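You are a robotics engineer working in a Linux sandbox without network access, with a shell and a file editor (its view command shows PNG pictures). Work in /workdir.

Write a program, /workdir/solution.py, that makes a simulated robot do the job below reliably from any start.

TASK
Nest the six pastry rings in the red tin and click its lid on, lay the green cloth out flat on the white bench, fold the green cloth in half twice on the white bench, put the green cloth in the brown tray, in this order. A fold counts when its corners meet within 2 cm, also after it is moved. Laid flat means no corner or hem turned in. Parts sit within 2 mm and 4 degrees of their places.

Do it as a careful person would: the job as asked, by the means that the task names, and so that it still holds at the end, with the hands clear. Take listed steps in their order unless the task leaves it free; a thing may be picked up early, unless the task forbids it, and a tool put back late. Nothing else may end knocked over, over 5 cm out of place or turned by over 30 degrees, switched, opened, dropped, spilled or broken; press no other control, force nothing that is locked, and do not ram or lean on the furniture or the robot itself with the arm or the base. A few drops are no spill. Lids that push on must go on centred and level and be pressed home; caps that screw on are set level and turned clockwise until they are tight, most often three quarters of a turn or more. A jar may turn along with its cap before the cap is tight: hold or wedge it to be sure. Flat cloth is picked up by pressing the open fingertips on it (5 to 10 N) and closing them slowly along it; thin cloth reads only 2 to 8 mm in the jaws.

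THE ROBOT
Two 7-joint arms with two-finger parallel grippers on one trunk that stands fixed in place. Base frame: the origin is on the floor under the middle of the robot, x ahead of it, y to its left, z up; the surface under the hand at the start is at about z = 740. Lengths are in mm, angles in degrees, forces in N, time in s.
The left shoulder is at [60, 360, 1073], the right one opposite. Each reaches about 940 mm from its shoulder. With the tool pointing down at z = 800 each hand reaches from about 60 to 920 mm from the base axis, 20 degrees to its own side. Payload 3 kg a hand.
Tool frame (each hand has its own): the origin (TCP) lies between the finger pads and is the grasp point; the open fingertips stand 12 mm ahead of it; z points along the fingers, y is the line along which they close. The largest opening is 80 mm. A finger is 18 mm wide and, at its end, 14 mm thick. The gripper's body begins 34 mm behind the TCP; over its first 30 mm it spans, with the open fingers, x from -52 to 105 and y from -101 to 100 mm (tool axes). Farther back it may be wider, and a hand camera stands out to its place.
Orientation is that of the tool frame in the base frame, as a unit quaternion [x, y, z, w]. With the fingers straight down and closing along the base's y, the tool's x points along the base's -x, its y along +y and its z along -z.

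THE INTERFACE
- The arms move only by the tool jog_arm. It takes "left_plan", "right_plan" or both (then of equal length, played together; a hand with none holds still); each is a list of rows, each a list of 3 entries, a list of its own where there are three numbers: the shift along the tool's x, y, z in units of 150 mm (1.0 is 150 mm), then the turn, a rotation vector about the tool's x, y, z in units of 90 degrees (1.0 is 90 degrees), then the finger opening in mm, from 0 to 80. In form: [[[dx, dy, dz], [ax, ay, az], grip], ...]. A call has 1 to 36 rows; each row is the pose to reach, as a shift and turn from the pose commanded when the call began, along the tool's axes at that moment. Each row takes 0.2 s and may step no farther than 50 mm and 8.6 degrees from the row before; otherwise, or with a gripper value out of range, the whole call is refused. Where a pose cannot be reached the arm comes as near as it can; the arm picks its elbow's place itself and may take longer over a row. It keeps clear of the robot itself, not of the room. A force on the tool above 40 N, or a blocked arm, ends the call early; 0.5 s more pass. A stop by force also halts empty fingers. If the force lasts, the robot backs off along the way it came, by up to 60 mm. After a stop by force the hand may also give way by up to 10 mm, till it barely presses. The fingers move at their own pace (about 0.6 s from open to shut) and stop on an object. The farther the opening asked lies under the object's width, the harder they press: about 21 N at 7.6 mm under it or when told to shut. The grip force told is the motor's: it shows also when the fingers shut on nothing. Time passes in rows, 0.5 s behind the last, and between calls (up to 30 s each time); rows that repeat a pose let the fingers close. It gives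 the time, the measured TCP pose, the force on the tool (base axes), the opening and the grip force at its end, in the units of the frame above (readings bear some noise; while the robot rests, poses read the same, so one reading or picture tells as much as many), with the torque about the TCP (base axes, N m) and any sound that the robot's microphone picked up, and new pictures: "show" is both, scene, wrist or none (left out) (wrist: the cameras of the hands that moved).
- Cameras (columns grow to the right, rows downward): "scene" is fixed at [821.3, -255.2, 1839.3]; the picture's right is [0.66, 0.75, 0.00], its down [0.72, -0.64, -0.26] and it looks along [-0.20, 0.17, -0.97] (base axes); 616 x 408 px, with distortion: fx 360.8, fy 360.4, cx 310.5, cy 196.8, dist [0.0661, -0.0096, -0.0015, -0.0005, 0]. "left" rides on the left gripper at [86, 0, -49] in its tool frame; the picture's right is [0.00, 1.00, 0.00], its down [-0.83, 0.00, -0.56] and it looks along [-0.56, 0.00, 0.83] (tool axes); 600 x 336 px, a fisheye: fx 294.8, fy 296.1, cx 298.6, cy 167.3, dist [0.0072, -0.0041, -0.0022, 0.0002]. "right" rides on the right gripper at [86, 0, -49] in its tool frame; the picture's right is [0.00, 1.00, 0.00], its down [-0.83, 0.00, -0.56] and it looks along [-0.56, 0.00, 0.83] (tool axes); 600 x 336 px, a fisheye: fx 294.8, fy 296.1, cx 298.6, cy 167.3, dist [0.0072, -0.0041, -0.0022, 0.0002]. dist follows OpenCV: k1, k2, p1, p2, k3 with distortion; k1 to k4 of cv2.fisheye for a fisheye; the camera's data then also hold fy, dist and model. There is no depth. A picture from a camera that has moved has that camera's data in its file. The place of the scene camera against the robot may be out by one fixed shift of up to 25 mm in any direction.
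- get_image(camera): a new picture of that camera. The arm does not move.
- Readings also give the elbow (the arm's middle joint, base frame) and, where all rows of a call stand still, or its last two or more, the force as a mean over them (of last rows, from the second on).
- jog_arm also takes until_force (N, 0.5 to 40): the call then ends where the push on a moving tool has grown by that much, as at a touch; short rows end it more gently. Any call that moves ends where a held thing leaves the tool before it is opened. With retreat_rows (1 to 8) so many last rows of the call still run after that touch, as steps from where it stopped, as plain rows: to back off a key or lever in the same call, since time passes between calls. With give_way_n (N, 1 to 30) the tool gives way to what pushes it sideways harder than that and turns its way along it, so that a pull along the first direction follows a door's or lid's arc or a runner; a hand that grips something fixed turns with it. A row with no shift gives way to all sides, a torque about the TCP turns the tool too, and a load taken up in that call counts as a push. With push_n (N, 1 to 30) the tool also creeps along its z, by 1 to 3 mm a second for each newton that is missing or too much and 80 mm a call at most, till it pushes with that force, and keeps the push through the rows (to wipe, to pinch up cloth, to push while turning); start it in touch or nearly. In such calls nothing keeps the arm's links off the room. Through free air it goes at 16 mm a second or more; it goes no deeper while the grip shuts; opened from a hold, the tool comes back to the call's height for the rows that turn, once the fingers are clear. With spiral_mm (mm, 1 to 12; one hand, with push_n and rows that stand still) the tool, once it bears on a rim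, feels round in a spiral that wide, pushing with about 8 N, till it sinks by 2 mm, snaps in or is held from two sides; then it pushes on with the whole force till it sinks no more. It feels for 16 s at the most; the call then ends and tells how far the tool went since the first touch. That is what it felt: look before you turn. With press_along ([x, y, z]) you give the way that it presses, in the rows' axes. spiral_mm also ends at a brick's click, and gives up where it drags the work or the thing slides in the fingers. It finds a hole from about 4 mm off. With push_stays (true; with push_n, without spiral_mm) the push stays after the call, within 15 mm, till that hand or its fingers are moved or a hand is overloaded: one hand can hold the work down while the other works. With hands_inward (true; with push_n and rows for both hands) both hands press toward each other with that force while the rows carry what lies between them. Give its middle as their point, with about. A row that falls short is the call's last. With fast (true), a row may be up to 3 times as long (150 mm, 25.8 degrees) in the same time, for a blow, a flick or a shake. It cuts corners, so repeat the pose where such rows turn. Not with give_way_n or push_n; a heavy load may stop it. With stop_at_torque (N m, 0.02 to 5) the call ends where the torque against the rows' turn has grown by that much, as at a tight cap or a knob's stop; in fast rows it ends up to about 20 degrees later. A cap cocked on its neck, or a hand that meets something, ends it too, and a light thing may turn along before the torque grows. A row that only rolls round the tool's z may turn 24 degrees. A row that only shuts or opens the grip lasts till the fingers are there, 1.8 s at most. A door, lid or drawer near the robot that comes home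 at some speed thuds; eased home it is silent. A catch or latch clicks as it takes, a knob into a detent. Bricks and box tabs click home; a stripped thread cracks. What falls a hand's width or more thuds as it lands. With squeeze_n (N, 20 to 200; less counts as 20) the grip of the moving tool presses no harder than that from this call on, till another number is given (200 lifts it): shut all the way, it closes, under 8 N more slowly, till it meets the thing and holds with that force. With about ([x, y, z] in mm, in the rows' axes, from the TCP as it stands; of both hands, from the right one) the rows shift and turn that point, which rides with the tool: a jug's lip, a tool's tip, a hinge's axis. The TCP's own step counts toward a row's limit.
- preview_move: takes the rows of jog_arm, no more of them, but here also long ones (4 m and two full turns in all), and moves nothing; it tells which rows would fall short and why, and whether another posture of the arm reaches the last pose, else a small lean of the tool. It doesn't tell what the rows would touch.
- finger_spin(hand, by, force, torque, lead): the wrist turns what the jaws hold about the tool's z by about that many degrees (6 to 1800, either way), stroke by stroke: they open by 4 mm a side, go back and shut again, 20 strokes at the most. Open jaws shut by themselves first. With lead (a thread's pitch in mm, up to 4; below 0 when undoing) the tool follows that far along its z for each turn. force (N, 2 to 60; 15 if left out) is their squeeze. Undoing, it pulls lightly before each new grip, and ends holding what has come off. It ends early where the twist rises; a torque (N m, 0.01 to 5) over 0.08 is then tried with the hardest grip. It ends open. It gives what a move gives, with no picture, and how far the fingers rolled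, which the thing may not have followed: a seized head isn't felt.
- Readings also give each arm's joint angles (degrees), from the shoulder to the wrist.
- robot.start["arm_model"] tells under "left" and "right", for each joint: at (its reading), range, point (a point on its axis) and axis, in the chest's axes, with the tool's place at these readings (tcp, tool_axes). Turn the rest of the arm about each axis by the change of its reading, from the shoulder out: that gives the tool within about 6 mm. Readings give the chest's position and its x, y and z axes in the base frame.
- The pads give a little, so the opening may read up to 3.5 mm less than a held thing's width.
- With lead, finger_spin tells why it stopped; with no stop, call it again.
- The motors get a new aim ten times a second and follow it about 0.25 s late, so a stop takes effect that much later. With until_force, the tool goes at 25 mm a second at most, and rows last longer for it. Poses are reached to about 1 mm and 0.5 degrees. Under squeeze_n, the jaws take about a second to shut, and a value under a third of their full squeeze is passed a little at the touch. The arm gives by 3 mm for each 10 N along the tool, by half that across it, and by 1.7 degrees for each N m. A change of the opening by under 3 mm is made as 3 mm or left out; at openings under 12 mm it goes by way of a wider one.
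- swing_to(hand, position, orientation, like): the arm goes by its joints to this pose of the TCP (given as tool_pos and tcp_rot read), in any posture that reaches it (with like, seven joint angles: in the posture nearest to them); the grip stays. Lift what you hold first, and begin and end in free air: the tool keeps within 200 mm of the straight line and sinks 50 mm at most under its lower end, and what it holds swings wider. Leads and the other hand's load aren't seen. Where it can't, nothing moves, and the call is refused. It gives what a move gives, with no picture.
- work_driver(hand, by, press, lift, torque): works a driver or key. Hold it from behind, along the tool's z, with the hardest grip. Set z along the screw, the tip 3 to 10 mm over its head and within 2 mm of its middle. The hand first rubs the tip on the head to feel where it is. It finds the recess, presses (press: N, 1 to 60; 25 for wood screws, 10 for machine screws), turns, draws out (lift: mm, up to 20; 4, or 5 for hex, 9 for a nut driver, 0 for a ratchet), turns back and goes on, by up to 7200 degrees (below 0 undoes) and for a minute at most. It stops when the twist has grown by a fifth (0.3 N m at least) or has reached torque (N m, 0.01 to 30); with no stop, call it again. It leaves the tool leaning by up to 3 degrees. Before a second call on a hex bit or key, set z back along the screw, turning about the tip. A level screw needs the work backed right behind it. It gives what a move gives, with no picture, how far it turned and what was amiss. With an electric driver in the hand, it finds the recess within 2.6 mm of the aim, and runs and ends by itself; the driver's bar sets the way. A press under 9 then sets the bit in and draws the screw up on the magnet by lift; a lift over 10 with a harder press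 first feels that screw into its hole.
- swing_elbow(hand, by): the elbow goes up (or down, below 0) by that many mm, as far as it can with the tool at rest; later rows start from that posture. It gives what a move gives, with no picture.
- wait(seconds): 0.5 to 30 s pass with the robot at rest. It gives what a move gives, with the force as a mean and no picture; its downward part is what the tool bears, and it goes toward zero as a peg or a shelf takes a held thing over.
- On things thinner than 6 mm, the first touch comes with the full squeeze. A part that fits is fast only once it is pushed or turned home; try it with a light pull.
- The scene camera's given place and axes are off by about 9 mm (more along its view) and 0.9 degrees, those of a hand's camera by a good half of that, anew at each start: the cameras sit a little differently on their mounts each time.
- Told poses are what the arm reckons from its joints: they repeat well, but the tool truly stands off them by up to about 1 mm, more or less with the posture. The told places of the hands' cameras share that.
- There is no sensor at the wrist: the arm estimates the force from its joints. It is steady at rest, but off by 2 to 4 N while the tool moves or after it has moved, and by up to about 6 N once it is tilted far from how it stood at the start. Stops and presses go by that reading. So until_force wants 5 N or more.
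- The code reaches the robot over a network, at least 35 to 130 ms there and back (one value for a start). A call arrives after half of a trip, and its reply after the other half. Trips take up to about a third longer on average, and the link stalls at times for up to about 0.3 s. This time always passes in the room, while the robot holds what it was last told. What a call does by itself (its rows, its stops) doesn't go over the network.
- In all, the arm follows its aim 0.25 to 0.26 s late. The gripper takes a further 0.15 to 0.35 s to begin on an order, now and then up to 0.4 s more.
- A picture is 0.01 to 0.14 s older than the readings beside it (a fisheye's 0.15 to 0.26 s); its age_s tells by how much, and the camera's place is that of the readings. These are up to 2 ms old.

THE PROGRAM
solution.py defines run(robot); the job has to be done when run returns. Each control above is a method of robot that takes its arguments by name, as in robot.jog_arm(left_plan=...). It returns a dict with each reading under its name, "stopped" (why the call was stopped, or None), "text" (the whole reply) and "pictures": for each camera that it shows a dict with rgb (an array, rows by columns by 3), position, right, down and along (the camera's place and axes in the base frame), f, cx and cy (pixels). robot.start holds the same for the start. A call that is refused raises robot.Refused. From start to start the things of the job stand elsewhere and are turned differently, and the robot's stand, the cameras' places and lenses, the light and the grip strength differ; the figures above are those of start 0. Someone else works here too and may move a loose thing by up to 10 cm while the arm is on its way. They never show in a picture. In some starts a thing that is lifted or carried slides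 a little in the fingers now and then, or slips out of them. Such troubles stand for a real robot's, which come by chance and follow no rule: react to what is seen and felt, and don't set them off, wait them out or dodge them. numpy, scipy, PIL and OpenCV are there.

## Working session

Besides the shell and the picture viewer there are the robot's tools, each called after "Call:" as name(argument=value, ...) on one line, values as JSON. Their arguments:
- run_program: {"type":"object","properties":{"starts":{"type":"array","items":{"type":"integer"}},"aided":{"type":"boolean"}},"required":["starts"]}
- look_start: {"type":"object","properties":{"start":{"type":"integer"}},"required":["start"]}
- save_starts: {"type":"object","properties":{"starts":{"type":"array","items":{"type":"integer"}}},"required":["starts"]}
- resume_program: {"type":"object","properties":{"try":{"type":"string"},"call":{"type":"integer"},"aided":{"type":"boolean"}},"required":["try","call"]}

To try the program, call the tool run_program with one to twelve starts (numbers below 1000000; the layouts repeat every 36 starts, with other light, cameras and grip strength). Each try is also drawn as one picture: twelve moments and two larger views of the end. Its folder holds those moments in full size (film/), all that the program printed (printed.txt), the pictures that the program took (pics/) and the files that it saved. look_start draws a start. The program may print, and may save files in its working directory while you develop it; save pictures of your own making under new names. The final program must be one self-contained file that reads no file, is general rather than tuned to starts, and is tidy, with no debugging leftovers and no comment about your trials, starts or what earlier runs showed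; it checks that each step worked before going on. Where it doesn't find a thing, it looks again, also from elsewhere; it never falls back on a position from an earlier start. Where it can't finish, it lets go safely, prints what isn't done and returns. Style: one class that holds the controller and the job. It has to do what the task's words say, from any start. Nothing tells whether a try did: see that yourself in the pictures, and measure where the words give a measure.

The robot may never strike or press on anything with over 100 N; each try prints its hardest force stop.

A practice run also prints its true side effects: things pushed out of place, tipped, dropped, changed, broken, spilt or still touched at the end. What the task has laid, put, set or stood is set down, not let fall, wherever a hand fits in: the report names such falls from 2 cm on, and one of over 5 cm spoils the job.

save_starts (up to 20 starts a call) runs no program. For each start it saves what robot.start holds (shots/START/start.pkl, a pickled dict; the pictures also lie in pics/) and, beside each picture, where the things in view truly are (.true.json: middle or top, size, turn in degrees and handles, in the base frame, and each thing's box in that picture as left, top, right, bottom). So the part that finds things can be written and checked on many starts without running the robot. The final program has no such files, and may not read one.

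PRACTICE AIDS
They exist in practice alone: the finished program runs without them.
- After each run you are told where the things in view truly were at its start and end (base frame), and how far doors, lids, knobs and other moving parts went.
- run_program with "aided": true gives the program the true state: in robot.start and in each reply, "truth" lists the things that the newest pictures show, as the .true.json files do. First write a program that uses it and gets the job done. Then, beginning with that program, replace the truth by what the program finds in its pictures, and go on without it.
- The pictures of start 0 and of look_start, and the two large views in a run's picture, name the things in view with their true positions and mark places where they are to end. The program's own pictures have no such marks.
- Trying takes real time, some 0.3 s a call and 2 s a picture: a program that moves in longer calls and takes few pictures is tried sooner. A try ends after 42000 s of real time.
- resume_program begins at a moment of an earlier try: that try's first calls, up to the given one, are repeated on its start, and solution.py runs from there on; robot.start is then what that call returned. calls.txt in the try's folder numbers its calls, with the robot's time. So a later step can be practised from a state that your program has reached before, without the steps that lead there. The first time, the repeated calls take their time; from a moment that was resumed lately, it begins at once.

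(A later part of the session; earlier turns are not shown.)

```bash
cd /workdir && cat src/30_control.py src/50_room.py
```

```text
class Job:
    """The robot's controller and the job."""

    def __init__(self, robot):
        self.robot = robot
        self.state = robot.start
        chest = np.array(self.state["chest position"])
        self.shoulder = {h: chest + self.state["arm_model"][h]["point"][0] for h in HANDS}
        self.grip = {hand: 80.0 for hand in HANDS}
        self.mount = {hand: np.zeros(7) for hand in HANDS}
        self.tint = {}
        self.places = {}
        self.nested = []
        self.pile = np.zeros((0, 2))
        self.load = {hand: None for hand in HANDS}
        self.hold = np.zeros(3)
        self.off_centre = {hand: 0.0 for hand in HANDS}
        self.tin_bias = 0.0
        self.snapped = False
        self.near_edge = self.left_edge = None
        self.work = self.cloth = self.tray = self.tray_home = self.tin_home = None

    # ------------------------------------------------------------ arms

    def pose(self, hand):
        """The hand's pose, with its yaw unwound as far as the wrist is."""
        position = np.array(self.state[hand + "_tool_pos"], float)
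        axes = Rotation.from_quat(self.state[hand + "_tcp_rot"]).as_matrix()
        yaw, tilt, roll = Rotation.from_matrix(axes @ DOWN).as_euler("ZYX", degrees=True)
        wound = self.bearing(hand, position) + SIDE[hand] * self.state[hand + "_joint angles"][6]
        return np.r_[position, wound + wrap(yaw - wound), tilt, roll]

    def gap(self, hand):
        return self.state[hand + "_finger_gap"]

    def bearing(self, hand, xy):
        return heading(xy[:2] - self.shoulder[hand][:2])

    def slack(self, hand, pose):
        """How far a pose lies within the arm's reach and the wrist's range; below 0, outside."""
        axis = tool_axes(pose)[:, 2]
        wrist = pose[:3] - 207 * axis - self.shoulder[hand]
        depth = wrist @ axis
        span = np.hypot(np.linalg.norm(wrist - depth * axis) - 88, depth)
        twist = SIDE[hand] * (pose[3] - self.bearing(hand, pose))
        return min(712 - span, span - 245, 2 * (twist + 192), 2 * (110 - twist))

    def path_slack(self, hand, poses):
        return min(self.slack(hand, a + (b - a) * t) for a, b in zip(poses, poses[1:])
                   for t in np.linspace(0, 1, 9)[1:])

    def lean(self, hand, pose, least=0):
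        """This pose, leaning no more than the arm's reach calls for."""
        pivot = across(direction(self.bearing(hand, pose)))
        poses = [turned(pose, pivot, -angle) for angle in (least, 0, 8, 16, 24, 32, 40, 50, 60, -10, -20)]
        return max((pose for pose in poses if pose is poses[1] or underside(pose) > BENCH_Z + 14),
                   key=lambda pose: min(self.slack(hand, pose), 18))

    def move(self, paths, speed=220.0, dwell=0, **options):
        """Takes hands through lists of poses together; tells whether they got there."""
        poses = {hand: [self.pose(hand)] for hand in paths}
        for goals in zip(*paths.values()):
            steps = [goal - poses[hand][-1] for hand, goal in zip(paths, goals)]
            count = int(np.ceil(max(max(np.linalg.norm(step[:3]) / min(0.2 * speed, 48),
                                        (np.linalg.norm(step[3:5]) + abs(step[5])) / 8, 1e-3)
                                    for step in steps)))
            for hand, step in zip(paths, steps):
                start = poses[hand][-1]
                poses[hand] += [start + step * (i + 1) / count for i in range(count)]
        poses = {hand: rows[1:] + rows[-1:] * dwell for hand, rows in poses.items()}
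        for first in range(0, max(len(next(iter(poses.values()))) - 1, 1), 35):
            chunk = {hand: rows[first:first + 36] for hand, rows in poses.items()}
            self.jog({hand: self.rows(hand, rows) for hand, rows in chunk.items()}, **options)
            if self.state["stopped"] or any(np.linalg.norm(self.pose(hand)[:3] - rows[-1][:3]) > 16
                                            for hand, rows in chunk.items()):
                return False
        return True

    def rows(self, hand, poses):
        here = self.pose(hand)
        axes = tool_axes(here)
        return [[((pose[:3] - here[:3]) @ axes / 150).tolist(),
                 (Rotation.from_matrix(axes.T @ tool_axes(pose)).as_rotvec(degrees=True) / 90).tolist(),
                 self.grip[hand]] for pose in poses]

    def jog(self, plans, **options):
        try:
            self.state = self.robot.jog_arm(**{h + "_plan": rows for h, rows in plans.items()}, **options)
        except self.robot.Refused as refusal:
            raise Failed(f"a move was refused: {refusal}") from refusal
        self.snapped |= any(line.startswith("heard") and ("snap" in line or "click" in line)
                            for line in self.state["text"].splitlines())

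    def go(self, hand, *poses, **options):
        return self.move({hand: poses}, **options)

    def settle(self, hand, pose):
        """Goes to a pose close by, as exactly as the arm can."""
        for _ in range(3):
            self.go(hand, pose, speed=120, dwell=1)
            if np.linalg.norm(self.pose(hand)[:2] - pose[:2]) < 0.4:
                break

    def fingers(self, hands, *openings, **options):
        """Takes the fingers through these openings while the hands stand still."""
        openings = [float(np.clip(opening, 0, 80)) for opening in openings]
        self.jog({hand: [[[0, 0, 0], [0, 0, 0], opening] for opening in openings] for hand in hands},
                 **options)
        self.grip.update({hand: openings[-1] for hand in hands})

    def route(self, hand, start, goal, z):
        """Poses that lead from start to goal at the height z or above, within reach."""
        ends = [raised(start, max(start[2], z)), raised(goal, max(goal[2], z))]
        routes = [ends]
        bearings = [self.bearing(hand, end) for end in ends]
        for radius in (560, 460, 660):
            easy = [np.r_[self.shoulder[hand][:2] + radius * direction(bearing), end[2:]]
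                    for bearing, end in zip(bearings, ends)]
            routes.append([ends[0], *easy, ends[1]])
        return max(routes, key=lambda poses: min(self.path_slack(hand, poses), 0)) + [goal]

    def travel(self, hand, goal, z=SAFE_Z, **options):
        poses = self.route(hand, self.pose(hand), goal, z)
        moving = [b for a, b in zip([self.pose(hand)] + poses, poses) if np.abs(b - a).max() > 1]
        return self.go(hand, *(moving or [goal]), **options)

    def retreat(self, hand):
        """Takes a hand to its resting place, round the other one; tells whether it got there."""
        rest, here = pose_at([400, SIDE[hand] * 470], 1060), self.pose(hand)
        if np.linalg.norm(here - rest) > 10:
            apart = SIDE[hand] * (here[1] - self.pose(OTHER[hand])[1])
            if apart < 200:
                clear = raised(here, max(here[2], SAFE_Z))
                self.go(hand, *(self.lean(hand, shifted(clear, [0, SIDE[hand] * by])) for by in (0, 260 - apart)))
            if not self.travel(hand, rest):
                return False
            self.straighten(hand)
        return True

    def park(self, hand):
        """Takes a hand out of the other's way."""
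        if not self.retreat(hand) and self.grip[OTHER[hand]] > 5:
            self.retreat(OTHER[hand])
            self.retreat(hand)

    def straighten(self, hand):
        """Brings the elbow back on top if it has wandered off."""
        joints = self.state[hand + "_joint angles"]
        if abs(joints[2]) > 45 or abs(joints[4]) > 60:
            pose = self.pose(hand)
            bearing = self.bearing(hand, pose)
            like = [-SIDE[hand] * bearing, 0, 0, 135, 0, 45, SIDE[hand] * (pose[3] - bearing)]
            try:
                self.state = self.robot.swing_to(
                    hand=hand, position=pose[:3].tolist(),
                    orientation=self.state[hand + "_tcp_rot"], like=[float(q) for q in like])
            except self.robot.Refused:
                pass

    # ------------------------------------------------------------ cameras

    def shoot(self, hand):
        picture = self.robot.get_image(camera=hand)["pictures"][hand]
        if hand not in self.tint:
            self.tint[hand] = bench_tint(picture["rgb"])
        return make_shot(picture, hand, self.pose(hand), self.gap(hand), self.tint[hand], self.mount[hand])

    def look_from(self, hand, pose, z=SAFE_Z):
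        self.travel(hand, pose, z, dwell=3)
        return self.shoot(hand)

    def view_pose(self, hand, xy, height, yaw=0.0):
        """A pose within reach from which the camera, about this high, has xy in mid view."""
        for tilt in (30, 20, 10, 0, -10):
            pose = pose_at(xy, BENCH_Z, yaw, tilt)
            axes = tool_axes(pose)
            ray = axes @ unit([-0.5, 0.0, 0.866])
            pose[:3] += ray * height / ray[2] - axes @ CAMERA
            if self.slack(hand, pose) > 15:
                return pose
        middle = self.shoulder[hand][:2] + 520 * direction(self.bearing(hand, pose))
        if np.linalg.norm(middle - xy) < 30:
            return pose_at(middle, 1000, 0, 20)
        return self.view_pose(hand, xy + 30 * unit(middle - xy), height, yaw)

    # ------------------------------------------------------------ making room

    def slide_tin(self, xy):
        """Takes the closed tin by its knob and shifts it, barely off the bench, without turning it."""
        for _ in range(6):
            hand, foot = self.tin_hand(), self.seat("lid")
            if np.linalg.norm(foot[:2] - xy) < 12:
                return
            self.park(OTHER[hand])
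            grasps = [pose_at(foot, foot[2] + hold_height("lid"), self.bearing(hand, foot) + SIDE[hand] * twist, tilt)
                      for tilt in TILTS for twist in sorted(range(-180, 91, 15), key=abs)]
            grasp = max(grasps, key=lambda pose: min(8, self.slack(hand, self.close_view(hand, pose)), self.path_slack(
                hand, [shifted(pose, 50 * UP), pose, np.r_[xy, pose[2:]], np.r_[xy, pose[2] + 50, pose[3:]]])))
            self.grip[hand] = KNOB + 16
            fits = detect_round(self.look_from(hand, self.close_view(hand, grasp)), "lid", foot[2])
            if not fits:
                self.places["lid"] = self.places["tin"]
                self.find_again("lid")
            self.places["tin"] = np.r_[(fits[0].foot if fits else self.places["lid"])[:2], BENCH_Z]
            if fits and np.linalg.norm(fits[0].foot - foot) < 12:
                grasp[:2] = fits[0].foot[:2]
                with suppress(Failed):
                    self.shift_tin(hand, grasp, xy)
        raise Failed("the tin could not be shifted")

    def shift_tin(self, hand, grasp, xy):
        self.go(hand, shifted(grasp, 45 * UP), shifted(grasp, 20 * UP), speed=150)
        self.grasp(hand, "lid", grasp, self.seat("lid"))
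        start = shifted(self.pose(hand), 2 * UP)
        goal = np.r_[xy, start[2:]]
        ease = np.r_[unit(goal - start)[:2], 0.0] * min(6, np.linalg.norm(goal - start) / 8)
        if self.go(hand, start, shifted(start, ease), shifted(start, 3 * ease), shifted(goal, -3 * ease),
                   shifted(goal, -ease), goal, speed=100):
            self.go(hand, shifted(goal, -5 * UP), until_force=6)
        self.places["tin"] = np.r_[self.pose(hand)[:2], BENCH_Z]
        self.release(hand)

    def find_tray(self):
        """Looks for the tray, first where it was last seen."""
        spots = [(x, y) for y in (-420, -200) for x in (560, 420, 700)]
        self.grip[RIGHT] = 80.0
        for xy in ([] if self.tray is None else [self.tray.middle]) + spots:
            for _ in range(2):
                tray = detect_tray(self.look_from(RIGHT, self.view_pose(RIGHT, np.array(xy, float), 440)))
                if tray is None:
                    break
                if np.linalg.norm(tray.middle - xy) < 70:
                    self.tray = tray
                    return
                xy = tray.middle
        raise Failed("the tray is not found")

    def slide_tray(self, xy, axis):
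        """Takes the tray by a long rim and slides it to a place, with its long sides at this heading.

        It turns at the right end of the bench, clear of the cloth.
        """
        self.park(LEFT)
        for _ in range(5):
            self.find_tray()
            start, goal = np.r_[self.tray.middle, self.tray.axis], np.r_[xy, axis]
            if np.linalg.norm(goal[:2] - start[:2]) < 10 and abs(goal[2] - start[2]) < 4:
                return
            right, left = sorted((start, goal), key=lambda place: place[1])
            bend = np.r_[left[0], right[1], left[2]] if left[1] - right[1] > 40 else (start + goal) / 2
            places = [start + share * (bend - start) for share in (0, 0.04, 0.15, 0.36, 0.57, 0.78, 0.95)]
            places += [bend + share * (goal - bend) for share in (0.05, 0.22, 0.43, 0.64, 0.85, 0.96, 1)]
            path = [pose_at(place[:2] + (TRAY[1] / 2 - 1) * across(direction(place[2])), TRAY_RIM_Z + 2, place[2])
                    for place in places]
            self.grip[RIGHT] = 24.0
            self.travel(RIGHT, shifted(path[0], 24 * UP), z=830, dwell=2)
            if self.go(RIGHT, path[0], until_force=6):
                self.fingers([RIGHT], 0, 0)
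                if self.gap(RIGHT) > LEAST_GAP and self.go(RIGHT, *path[1:], speed=100):
                    self.tray.middle = xy
                self.fingers([RIGHT], 16, 16)
            self.go(RIGHT, shifted(self.pose(RIGHT), 50 * UP), speed=150)
        raise Failed("the tray could not be slid")

    def make_room(self):
        """Chooses where on the bench to work on the cloth, and takes the tin out of the way."""
        self.park(LEFT)
        self.find_tray()
        self.tray_home, self.tin_home = (self.tray.middle, self.tray.axis), self.places["tin"][:2]
        self.work = np.array([max(self.near_edge + 190, 600), max(self.tray.corners[:, 1].max() + 305, 0)])
        self.cloth = self.work
        aside = np.array([730, self.left_edge - 80])
        if self.places["tin"][1] < aside[1] - 30 or self.places["tin"][0] < aside[0] - 100:
            self.slide_tin(aside)
```

```bash
cd /workdir && cat src/60_cloth.py
```

```text
    # ------------------------------------------------------------ seeing the cloth

    def cloth_outline(self, shots, z=BENCH_Z + 2):
        """The cloth's outline in some pictures, and the points at which their view cuts it off."""
        mask, seen = colour_map(shots, "cloth", z)
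        mask[:, int(to_cells([0, self.left_edge - 15])[0]):] = 0
        points = border(mask)
        if points is None:
            return None, []
        clear = cv2.erode(seen.astype(np.uint8), disc(9)).astype(np.float32)
        return points, points[sample(clear, to_cells(points)) < 0.5]

    def see_cloth(self, height=450.0, z=BENCH_Z + 2):
        """The whole outline of the cloth as it lies, with the hands off it."""
        spots = [self.cloth] + [self.work + [dx, dy] for dy in (0, -350, 300) for dx in (-100, 150)]
        for xy in spots:
            shots = []
            for _ in range(4):
                hand = RIGHT if xy[1] < 130 else LEFT
                self.park(OTHER[hand])
                self.grip[hand] = 80.0
                shots.append(self.look_from(hand, self.view_pose(hand, xy, height)))
                points, cut = self.cloth_outline(shots, z)
                if points is None:
                    break
                self.cloth = points.mean(axis=0)
                if not len(cut) or len(shots) == 4:
                    return points
                xy = (self.cloth + nearest(cut, cut.mean(axis=0))) / 2
        raise Failed("the cloth is not found")

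    def is_free(self, xy):
        """Whether fingers can press here: on the bench, clear of the tin and of the tray's rim."""
        return (10 < xy[0] - self.near_edge < DEEPEST + 20 and abs(depth_in(self.tray.corners, xy)) > 28
                and np.linalg.norm(xy - self.places["tin"][:2]) > 90)

    # ------------------------------------------------------------ handling the cloth

    def pinch_pose(self, hand, xy, yaw, best_tilt=0.0):
        """A pose within reach that has both fingertips on the bench, either side of a line along the yaw."""
        middle = self.bearing(hand, xy) - SIDE[hand] * 45
        yaw = middle + wrap(yaw - middle)
        return max((pose_at(xy, PRESS_Z, yaw, tilt) for tilt in (best_tilt, 0, 8, -8, 16, -15, 24)),
                   key=lambda pose: min(self.slack(hand, pose), self.slack(hand, raised(pose, 840)), 10))

    def corner_pose(self, hand, corner, depth=CORNER_DEPTH):
        return self.pinch_pose(hand, corner.tip + depth * corner.inward, heading(corner.inward))

    def can_pinch(self, hand, corner):
        pose = self.corner_pose(hand, corner)
        return self.is_free(pose[:2]) and self.slack(hand, pose) > 3

    def pair_poses(self, pair):
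        poses = {}
        for hand, toe in ((LEFT, pair.left_toe), (RIGHT, pair.right_toe)):
            xy = np.array(pair[:2]) + SIDE[hand] * pair.span / 2 * direction(pair.line)
            pose = pose_at(xy, pair.z, pair.line - 90 - SIDE[hand] * toe, splay(pair.span))
            poses[hand] = turned(pose, direction(pair.line), pair.pitch)
        return poses

    def lean_pair(self, poses):
        """These poses within reach; the right hand leans away from a left one that leans toward it."""
        left = self.lean(LEFT, poses[LEFT])
        toward = np.degrees(np.arcsin(tool_axes(left)[:2, 2] @ unit((poses[LEFT] - poses[RIGHT])[:2])))
        return {LEFT: left, RIGHT: self.lean(RIGHT, poses[RIGHT], toward if toward > 12 and left[2] > 1000 else 0)}

    def as_held(self, like):
        """A pair like this one, but placed where the hands are."""
        left, right = self.pose(LEFT)[:3], self.pose(RIGHT)[:3]
        return Pair(*(left + right) / 2, 90 + wrap(heading(left - right) - 90), np.linalg.norm((left - right)[:2]), *like[5:])

    def rub(self, openings, pins=None, rock=0.0):
        """Presses the fingertips on the cloth and takes them slowly along it to these openings.

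        Given a level direction for each hand, the finger on that side stays where it is and pins
        the cloth, and the hand rocks on it by an angle, which raises the other finger.
        """
        def plan(hand):
            here, now, way = self.pose(hand), min(self.gap(hand), 80), pins[hand] if pins else np.zeros(2)
            side = np.sign(way @ tool_axes(here)[:2, 1])

            def pin(pose, gap):
                return pose[:3] + tool_axes(pose) @ [0, side * (max(gap, 4) + FINGER) / 2, TIP]

            shares = np.r_[0, 0, 0, np.linspace(0, 1, count), 1, 1]
            gaps = now + shares * (openings[hand] - now)
            poses = [turned(here, across(way), rock * share) for share in shares]
            poses = [shifted(pose, pin(here, now) - pin(pose, gap)) for pose, gap in zip(poses, np.r_[now, gaps])]
            gaps[:4] = self.grip[hand]
            return [row[:2] + [float(gap)] for row, gap in zip(self.rows(hand, poses), gaps)]

        count = 2 + int(max(abs(self.gap(hand) - openings[hand]) for hand in openings) / (4 if pins else 9))
        for push in ({"push_n": 10.0 if pins else 7.5}, {}, {}):    # fingers that jam go on without the push
            self.jog({hand: plan(hand) for hand in openings}, **push)
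            if not self.state["stopped"]:
                break
            self.grip.update({hand: min(self.gap(hand), 80) for hand in openings})
            rock = 0.0
        self.grip.update(openings)

    def touch_down(self, poses):
        """From above these poses, sets the open fingertips on the cloth."""
        def descend(height, **options):
            return self.move({hand: [raised(pose, PRESS_Z + height)] for hand, pose in poses.items()}, **options)

        if not descend(34, speed=150, dwell=2):
            raise Failed("the hands did not get to the cloth")
        if descend(12, until_force=8):
            descend(-4, speed=10, until_force=5)

    def pinch(self, poses, pins=None):
        self.touch_down(poses)
        bare = [hand for hand in poses if self.pose(hand)[2] < PRESS_Z + 0.9]
        if bare and len(poses) == 1:        # both fingers stand beside the cloth, and would jam on the bench
            self.go(bare[0], raised(self.pose(bare[0]), PRESS_Z + 1.5), dwell=1)
            self.fingers(bare, *np.linspace(self.grip[bare[0]], 0, 7), 0, 0)
        else:
            self.rub(dict.fromkeys(poses, 0.0), pins)
        missed = [hand for hand in poses if not LEAST_GAP < self.gap(hand) < 25]
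        if missed:
            self.move({hand: [shifted(self.pose(hand), 6 * UP)] for hand in missed}, speed=40)
            self.fingers(missed, 20, 40, 40)
            self.lift_hands(missed)
            raise Failed("a pinch missed the cloth")

    def pinch_corner(self, hand, corner, grips=CORNER_GRIPS, clear=840.0):
        """Pinches a corner, if need be farther in and wider; gives how far from its tip."""
        for depth, opening in grips:
            pose = self.corner_pose(hand, corner, depth)
            self.grip[hand] = opening
            self.travel(hand, raised(pose, clear), z=clear)
            with suppress(Failed):
                self.pinch({hand: pose})
                return depth
        raise Failed("a pinch missed the cloth")

    def hover(self, poses, points, opening):
        """Takes both hands above these poses, checks that the cloth still has this outline, and gives their pictures."""
        apart = 50 * unit((poses[LEFT] - poses[RIGHT])[:2])
        for hand in sorted(HANDS, key=lambda hand: SIDE[hand] * self.pose(hand)[1]):
            self.grip[hand] = opening
            self.travel(hand, self.lean(hand, raised(shifted(poses[hand], SIDE[hand] * apart), 880)))
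        self.move({hand: [raised(pose, 840)] for hand, pose in poses.items()}, dwell=2)
        shots = {hand: self.shoot(hand) for hand in HANDS}
        if any(has_moved(shot, points) for shot in shots.values()):
            raise Failed("the cloth has been moved")
        return shots

    def lift_hands(self, hands, by=70.0):
        self.move({hand: [self.lean(hand, shifted(self.pose(hand), by * UP))] for hand in hands}, speed=120)

    def holding(self):
        """The hands that hold cloth."""
        return [hand for hand in HANDS if self.grip[hand] < 5 and self.gap(hand) > LEAST_GAP]

    def check_hold(self, hands, arrived=True):
        if set(hands) - set(self.holding()):
            raise Failed("the cloth slipped")
        if not arrived:
            raise Failed("the hands were held up")

    def move_pair(self, *pairs, **options):
        """Takes both hands through some pairs of poses; tells whether they got there."""
        stations = [self.as_held(pairs[0])]
        for pair in pairs:
            count = 1 + int(abs(pair.line - stations[-1].line) / 12)
            stations += [Pair(*row) for row in np.linspace(stations[-1], pair, count + 1)[1:]]
        poses = [self.lean_pair(self.pair_poses(station)) for station in stations[1:]]
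        return self.move({hand: [pose[hand] for pose in poses] for hand in HANDS}, **options)

    def carry_cloth(self, *pairs, stops=False, **options):
        self.check_hold(HANDS, self.move_pair(*pairs, **options) or stops)

    def stretch(self, pair):
        """Goes to a pair's place and takes the hands apart, to its span or until the cloth is taut; gives the span."""
        self.carry_cloth(pair._replace(span=min(self.as_held(pair).span, pair.span - 20) - 15), dwell=2)
        self.carry_cloth(pair, speed=14, until_force=5, stops=True)
        return self.as_held(pair).span - (15 if self.state["stopped"] else 0)

    def lay(self, end, way, hang):
        """Lays down what hangs this far from both hands, which go forward (1) or back (-1) to the end."""
        def before(distance, height):
            return ahead(end, -way * distance, BENCH_Z + height)

        self.carry_cloth(before(hang + RUN_UP, hang + 45), speed=180, dwell=4, stops=True)
        self.carry_cloth(before(hang + RUN_UP - 30, hang + RUN_UP / 4 - 13), before(hang - 55, hang - 42),
                         before(30, 45), before(0, TIP + 10), speed=120, dwell=1)
        self.cloth = np.array(before(hang / 2, 0)[:2])

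    def iron(self, poses, way, pitches=RISING):
        """At each pose one finger pins the cloth, while the other, raised by these pitches, strokes this way."""
        poses = {hand: turned(pose, across(way), -pitches[0]) for hand, pose in poses.items()}
        self.grip.update(dict.fromkeys(poses, 0.0))
        self.move({hand: [raised(pose, PRESS_Z + 48)] for hand, pose in poses.items()}, speed=150, dwell=2)
        self.touch_down(poses)
        self.rub(dict.fromkeys(poses, 80.0), dict.fromkeys(poses, -way), pitches[1] - pitches[0])
        self.lift_hands(poses, 40)

    def smooth_corners(self):
        """Lets go of two corners and strokes them outward."""
        poses = {hand: shifted(self.pinch_pose(hand, self.pose(hand)[:2], self.pose(hand)[3]), UP) for hand in HANDS}
        self.move({hand: [shifted(pose, 6 * UP), pose] for hand, pose in poses.items()}, speed=20)
        self.fingers(HANDS, 16, 32, 48, 48)
        self.move({hand: [shifted(pose, -14 * direction(pose[3]))] for hand, pose in poses.items()}, speed=30)
        self.lift_hands(HANDS)

    def put_down(self):
        """Lowers whatever cloth the hands hold onto the work place, and frees them."""
        hands = self.holding()
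        if any(self.pose(hand)[2] > 830 for hand in hands):
            if len(hands) == 1:
                self.fingers([OTHER[hands[0]]], 40)
                self.park(OTHER[hands[0]])
            poses = {hand: self.pose(hand) for hand in hands}
            shift = self.work - np.mean([pose[:2] for pose in poses.values()], axis=0)
            top = max(900, *(pose[2] for pose in poses.values()))
            self.move({hand: [self.lean(hand, pose_at(pose[:2] + by, z, pose[3]))
                              for by, z in ((0, top), (shift, top), (shift, 790))] for hand, pose in poses.items()})
            self.cloth = self.work
        self.fingers(HANDS, 20, 40, 40)
        low = [hand for hand in HANDS if self.pose(hand)[2] < SAFE_Z]
        if low:
            self.lift_hands(low, 90)

    # ------------------------------------------------------------ spreading the cloth

    def trail(self, hand, length):
        """Hangs the cloth from a hand and lays its lower end out on the bench; gives where that should be."""
        side, middle = SIDE[hand], np.array([min(self.work[0], 580), np.clip(self.work[1] + 40, -35, 35)])

        def at(offset, height):
            return self.lean(hand, pose_at(middle + [0, side * offset], BENCH_Z + height, -side * 80))

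        here = self.pose(hand)
        self.check_hold([hand], self.go(hand, self.lean(hand, raised(here, max(here[2], 860))),
                                        at(-150, length + 20), dwell=4))
        self.check_hold([hand], self.go(hand, at(20, length - 130), at(0.93 * length - 150, 0.31 * length)))
        return middle - [0, side * 70]

    def take_tail(self, hand):
        """The other hand trails the cloth; this one pinches its free end, which is a corner."""
        length, away = DIAGONAL, np.array([0.0, SIDE[hand]])
        for _ in range(3):
            self.park(hand)
            expected = self.trail(OTHER[hand], length)
            self.grip[hand] = 80.0
            points = self.cloth_outline([self.look_from(hand, self.view_pose(hand, expected, 330))])[0]
            short = 300 if points is None else expected @ away - (points @ away).max()
            if short < 150:
                break
            length -= 0.7 * short
        else:
            raise Failed("the end of the cloth is not found")
        tip = points[np.argmax(points @ away)]
        ends = [corner for corner in find_corners(points) if (tip - corner.tip) @ away < 25
                and corner.inward @ away < -0.3] or [SimpleNamespace(tip=tip, inward=-away, flaw=0)]
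        self.pinch_corner(hand, min(ends, key=lambda corner: corner.flaw - corner.tip @ away / 2))

    def take_anywhere(self, points, attempt):
        """Pinches the cloth at what looks most like a corner, on later attempts elsewhere."""
        middle = points.mean(axis=0)
        spots = sorted(find_corners(points), key=lambda corner: 4 * corner.flaw - np.linalg.norm(corner.tip - middle))[:3]
        spots += [SimpleNamespace(tip=xy - [CORNER_DEPTH, 0], inward=direction(0))
                  for xy in (middle, *(points[::40] + middle) / 2) if depth_in(points, xy) > 20]
        options = [(hand, spot) for spot in spots for hand in [RIGHT if spot.tip[1] < 40 else LEFT]
                   if self.can_pinch(hand, spot)]
        if not options:
            raise Failed("the cloth is out of reach")
        hand, spot = options[attempt % len(options)]
        self.park(OTHER[hand])
        self.pinch_corner(hand, spot, clear=860)

    def hand_over(self, hand):
        """Both hands hold the cloth; the other one lets go, close by this one."""
        other, here = OTHER[hand], self.pose(hand)
        beside = pose_at(here[:2] - [0, SIDE[hand] * 300], here[2] + 90, self.pose(other)[3])
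        self.go(other, self.lean(other, beside))
        self.fingers([other], 20, 40, 40)
        self.lift_hands([other])

    def lay_by_diagonal(self, at_corner):
        """From the hold of one hand, finds two opposite corners and lays the cloth down folded between them."""
        end = Pair(min(self.work[0] - 150, self.near_edge + DEEPEST - 400), self.work[1] + 40, 0.0, 90.0, DIAGONAL - 37)
        for turn in range(int(at_corner), 5):
            hand = OTHER[self.holding()[0]]
            self.take_tail(hand)
            if turn:
                span = self.stretch(ahead(end, 190, BENCH_Z + 380))
                if span > LENGTH - 10 * turn:
                    self.lay(end._replace(span=span), -1, 305)
                    return self.smooth_corners()
            self.hand_over(hand)
            self.check_hold([hand])
        raise Failed("the cloth is tangled")

    def landing(self, edge, over):
        """How the cloth is laid by a long edge: where the hands end, which way they go, and how much hangs from them."""
        toe, way, hang = 90 + 45 * edge.way, -edge.way if over else edge.way, BREADTH - 42
        x = self.work[0] + way * (BREADTH / 2 - (55 if over else INSET))
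        x = min(x, self.near_edge + DEEPEST - (hang + RUN_UP if way < 0 else 30))
        return Pair(x, self.work[1], 0.0, 90.0, LENGTH - 58, toe, toe), way, hang

    def can_take(self, edge):
        """Whether both hands can pinch an edge, and then lay the cloth by it."""
        end, way, hang = self.landing(edge, False)
        first = self.pair_poses(ahead(end, -way * (hang + RUN_UP - 30), BENCH_Z + hang))
        return abs(wrap(edge.line - end.line, 180)) < 58 and all(
            self.can_pinch(hand, edge.corners[hand]) and self.slack(hand, self.lean(hand, first[hand])) > 0
            for hand in HANDS)

    def upper_edge(self, points):
        """Of a cloth folded along its diagonal, the long edge whose hem is seen to run on over the other layer."""
        edges = crossing_edges(points)
        if not edges:
            return None
        spot = edges[0].notch + 30 * np.mean([edge.onward for edge in edges], axis=0)
        hand = RIGHT if spot[1] < 60 else LEFT
        self.park(OTHER[hand])
        shots = [self.look_from(hand, self.view_pose(hand, spot, 170, yaw)) for yaw in (0, -SIDE[hand] * 165)]
        seams = [sum(seam_contrast(shot, edge.notch + 10 * edge.onward, edge.onward) for shot in shots)
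                 for edge in edges]
        edge = edges[np.argmax(seams)]
        return edge if (len(edges) > 1 or seams[0] > 0.06) and self.can_take(edge) else None

    def choose_edge(self, points, lays):
        """The long edge to take next, or None, and whether to turn the cloth over by it.

        Corners straighten while they hang free, so the edges are taken by turns.  A corner that
        lands turned in and stays so lies under the cloth, and can be opened once that is turned
        over.  A hem that was turned in at both holds stays so, and calls for a fresh start.
        """
        share = area(points) / (LENGTH * BREADTH)
        if share < 0.64:
            return (self.upper_edge(points) if share > 0.38 and len(lays) < 2 else None), False
        if len(lays) > 6 or sum(lay.span < LENGTH - 72 for lay in lays[-2:]) == 2:
            return None, False
        edges = [edge for edge in long_edges(points) if self.can_take(edge)]
        if not lays:
            return min(edges, default=None, key=lambda edge: edge.flaw), False
        over = not lays[-1].over and any(lays[-1].way * (corner.tip - points.mean(axis=0))[0] < 0
                                         for corner in turned_corners(points, 11))
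        return max(edges, default=None, key=lambda edge: (edge.way == lays[-1].way) == over), over

    def lay_by_edge(self, edge, points, over):
        """Hangs the cloth from the corners of an edge and lays it out, the same side up or turned over."""
        self.hover({hand: self.corner_pose(hand, edge.corners[hand]) for hand in HANDS}, points, CORNER_OPENING)
        for hand in sorted(HANDS, key=lambda hand: edge.corners[hand].flaw):
            self.pinch_corner(hand, edge.corners[hand])
        self.lift_hands(HANDS, 90)
        end, way, hang = self.landing(edge, over)
        middle = ahead(end, -way * (hang / 2 + 50), BENCH_Z + hang + 80)
        self.carry_cloth(self.as_held(middle)._replace(x=self.work[0], y=self.work[1], z=BENCH_Z + 280, line=edge.line))
        span = self.stretch(middle)
        self.lay(end._replace(span=span), way, hang)
        if over:
            self.fingers(HANDS, 15, 30, 40, 40)
            self.lift_hands(HANDS)
        else:
            self.smooth_corners()
        return SimpleNamespace(way=way, over=over, span=span)

    def open_corner(self, corner):
        """Irons a corner outward, which opens it if it lies turned in on top."""
        hand = RIGHT if corner.tip[1] < self.cloth[1] else LEFT
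        self.park(OTHER[hand])
        for inside in (2 * corner.size + 30, max(2 * corner.size - 12, 42))[int(corner.size < 12):]:
            xy = corner.tip - inside * corner.way
            pose = max((self.pinch_pose(hand, xy, heading(corner.way) + turn) for turn in (90, -90)), key=lambda pose: (
                min(self.slack(hand, shifted(pose, 40 * corner.way)), 10), -abs(pose[3] - self.pose(hand)[3])))
            if self.slack(hand, shifted(pose, 40 * corner.way)) > 0 and self.is_free(xy + 40 * corner.way):
                self.travel(hand, raised(pose, PRESS_Z + 48), z=PRESS_Z + 48)
                self.iron({hand: pose}, corner.way)

    def spread(self):
        """Works on the cloth until it lies flat, its long sides along the bench; gives its outline."""
        lays, ironed, mishaps = [], False, 0
        while self.state["clock"] < PATIENCE:
            try:
                at_corner = len(self.holding()) == 1
                if not at_corner:
                    points = self.see_cloth()
                    if turned_corners(points, 6) and not ironed:
                        ironed = True
                        for corner in turned_corners(points, 6):
                            self.open_corner(corner)
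                        continue
                    if lies_flat(points) and self.plan_fold(points, 0):
                        return points
                    edge, over = self.choose_edge(points, lays) if mishaps % 4 < 3 else (None, False)
                    if edge is not None:
                        lays, ironed = lays + [self.lay_by_edge(edge, points, over)], False
                        continue
                    self.take_anywhere(points, mishaps)
                lays, ironed = [], False
                self.lay_by_diagonal(at_corner)
                mishaps = 0
            except Failed:
                mishaps += 1
                if len(self.holding()) != 1 or mishaps % 3 == 0:
                    self.put_down()
        raise Failed("the cloth does not come to lie flat")
```

```bash
cd /workdir && cat src/70_fold.py src/80_job.py src/90_run.py
```

```text
    # ------------------------------------------------------------ folding and stowing the cloth

    def hem_poses(self, fold, tips, forward, inside=22.0):
        """Poses on the bench that close square to a hem, so far on from its corners and so far inside them."""
        return {hand: pose_at(tips[hand] + forward * fold.onward + inside * inward(fold.line, hand, 90),
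                              PRESS_Z, fold.line - 90 - SIDE[hand] * 90, fold.tilts[hand]) for hand in HANDS}

    def plan_fold(self, points, number):
        """The corners that are taken for a fold, and those onto which they go; None if out of reach.

        The first fold goes to the left.  Its hem is drawn nearer as the cloth is lifted, and its upper
        layer is set a little toward the robot, as that will take the shorter way round the second fold.
        """
        line, way = (90.0, -1) if number else (180.0, 1)
        taken, base = (side_corners(points, line, side) for side in (way, -way))
        onward = unit(sum(base[hand] - taken[hand] for hand in HANDS))
        line += wrap(heading(way * onward) + 90 - line)
        drawn = 0 if number else max(0, base[RIGHT][1] - HEM_Y + 0.8 * max(0, base[RIGHT][0] - 775))
        fold = SimpleNamespace(
            number=number, line=line, way=way, onward=onward, taken=taken, tilts=dict.fromkeys(HANDS, 0),
            base={hand: base[hand] - drawn * onward for hand in HANDS}, aside=(0 if number else 6) * direction(line))
        for hand in HANDS:
            for fold.tilts[hand] in (-8, 0, 8, 16, -16, 24, -24, 30):
                poses = [self.hem_poses(fold, *place)[hand] for place in ((taken, RIDGE), (fold.base, -50))]
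                if self.is_free(poses[0][:2]) and min(self.slack(hand, pose) for pose in poses) > 3:
                    break
            else:
                return None
        return fold

    def seen_corners(self, fold, shots, tips, way, reach):
        """Where pictures show the rear (1) or front (-1) corners; those on the first crease stand higher."""
        found = {}
        for hand, shot in shots.items():
            with suppress(Failed):
                found[hand] = corner_near(shot, tips[hand], inward(fold.line, hand, 90 - 45 * way), reach,
                                          BENCH_Z + (8 if fold.number and hand == RIGHT else 3)).square
        if not found:
            raise Failed("the corners of the cloth are not where they should be")
        shift = np.mean([found[hand] - tips[hand] for hand in found], axis=0)
        return {hand: found.get(hand, tips[hand] + shift) for hand in HANDS}

    def fold_over(self, points, number):
        """Pinches up a ridge along one hem, turns that half over like a page, and irons the hem open."""
        fold = self.plan_fold(points, number)
        if fold is None:
            raise Failed("the cloth is out of reach")
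        shots = self.hover(self.hem_poses(fold, fold.taken, RIDGE), points, RIDGE_OPENING)
        taken, base = self.seen_corners(fold, shots, fold.taken, fold.way, 25), fold.base
        self.pinch(self.hem_poses(fold, taken, RIDGE), dict.fromkeys(HANDS, fold.onward))
        held = {hand: self.pose(hand)[:2] for hand in HANDS}
        flap = np.mean([(held[hand] - taken[hand]) @ fold.onward for hand in HANDS]) + CURLS[number]

        def ends(short):
            """The hands' poses, as far apart as they are, when the hem would come so far short of its goal."""
            shift = sum(base[hand] - taken[hand] for hand in HANDS) / 2 + fold.aside
            places = {hand: held[hand] + shift for hand in HANDS}
            return {hand: self.hem_poses(fold, places, (base[hand] - places[hand]) @ fold.onward - flap - short, -1)[hand]
                    for hand in HANDS}

        for steps, reach in PAGE_TURNS[number]:
            self.check_hold(HANDS, self.move({hand: [shifted(ends(short)[hand], height * UP) for short, height in steps]
                                              for hand in HANDS}, speed=80, dwell=3))
            if reach:
                shots = {hand: self.shoot(hand) for hand in HANDS[:2 - number]}
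                base = self.seen_corners(fold, shots, base, -fold.way, reach)
        self.fingers(HANDS, 15, 30, 40, 40)
        self.lift_hands(HANDS, 50)
        for behind in (50, 5):
            self.iron(self.hem_poses(fold, base, -flap - behind, 26), fold.onward)
        self.cloth = sum(base.values()) / 2 - (BREADTH if number else LENGTH) / 4 * fold.onward

    def fold_cloth(self):
        """Spreads the cloth and folds it twice, anew if a fold turns out badly; gives its outline."""
        folds = 0
        while self.state["clock"] < PATIENCE + 200:
            try:
                points = self.see_cloth() if folds else self.spread()
                if folds and not lies_folded(points, folds):
                    folds = 0
                elif folds == 2:
                    return points
                else:
                    self.fold_over(points, folds)
                    folds += 1
            except Failed:
                if self.state["clock"] > PATIENCE:
                    raise
                self.put_down()
        raise Failed("the folds do not come out even")

    def scoop(self, tip, line):
        """With the right hand, pins the folded cloth near its closed corner and pushes the far crease up against the pin."""
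        back, opening = direction(line + 90), 46.0

        def over(tip):
            return pose_at(tip + (SCOOP_PIN[0] - opening / 2) * back + SCOOP_PIN[1] * direction(line), PRESS_Z, line)

        self.grip[RIGHT] = opening
        shot = self.look_from(RIGHT, self.lean(RIGHT, raised(over(tip), 840)))
        tip = corner_near(shot, tip, inward(line, RIGHT, 135), 30, BENCH_Z + 8).tip
        self.touch_down({RIGHT: turned(over(tip), across(back), -4)})
        self.rub({RIGHT: 0.0}, {RIGHT: back}, -12)
        self.check_hold([RIGHT], not self.state["stopped"])

    def draw_in(self, points):
        """Takes the folded cloth at its closed corner, where all layers hang together, and draws it over the tray's rim."""
        self.scoop(*far_right_corner(points))
        start = self.pose(RIGHT)[:2]
        end = self.tray.middle + closed_corner(self.tray.axis)
        for steps in (((0.03, 70), (0.4, 70)), ((0.7, 66), (0.9, 40), (1.0, 15))):
            path = [self.lean(RIGHT, pose_at(start + share * (end - start), PRESS_Z + height, self.tray.axis))
                    for share, height in steps]
            self.check_hold([RIGHT], self.go(RIGHT, *path, speed=70))
        self.cloth = self.tray.middle

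    def free_right_hand(self):
        self.fingers([RIGHT], 14, 26, 26)
        self.go(RIGHT, shifted(self.pose(RIGHT), np.r_[10 * direction(self.tray.axis - 90), 8]), speed=40)
        self.lift_hands([RIGHT])

    def stow(self, points):
        """Sets the tray corner to corner with the folded cloth and draws that into it."""
        for _ in range(5):
            middle, line = fit_rectangle(points).middle, far_right_corner(points)[1]
            if max(depth_in(self.tray.corners, xy) for xy in points) < 0:
                self.slide_tray(middle + 3.4 * closed_corner(line), line)
                points = self.see_cloth()
            with suppress(Failed):
                self.draw_in(points)
            self.free_right_hand()
            points = self.see_cloth(330, TRAY_FLOOR_Z + 5)
            if not measures(fit_rectangle(points, snap=0), LENGTH / 2 - 9, BREADTH / 2, 30):
                break
            if min(depth_in(self.tray.corners, xy) for xy in points) > 3:
                return
        raise Failed("the cloth does not come to lie neatly in the tray")

    def cloth_to_tray(self):
        """Folds the cloth and puts it in the tray; begins again if it comes undone on the way."""
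        for _ in range(2):
            with suppress(Failed):
                return self.stow(self.fold_cloth())
            self.slide_tray(*self.tray_home)
        return self.stow(self.fold_cloth())

    # ------------------------------------------------------------ the job

    def let_go(self):
        """Sets down whatever the hands hold."""
        for hand in HANDS:
            self.put_aside(hand)
        if self.work is not None:
            self.put_down()

    def do(self):
        """Does the job, puts the tray and the tin back, and prints what is not done."""
        steps = (("nesting the rings and closing the tin", self.fill_tin),
                 ("making room for the cloth", self.make_room),
                 ("folding the cloth and putting it in the tray", self.cloth_to_tray),
                 ("putting the tray back", lambda: self.slide_tray(*self.tray_home)),
                 ("putting the tin back", lambda: self.slide_tin(self.tin_home)))
        for name, step in steps:
            try:
                step()
            except Failed as failure:
                print(f"Not done: {name}, because {failure}.")
                with suppress(Failed):
                    self.let_go()
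                if self.tray_home is None:
                    print("Not done: folding the cloth and putting it in the tray.")
                    break
        for hand in HANDS:
            with suppress(Failed):
                self.park(hand)


def run(robot):
    Job(robot).do()
```

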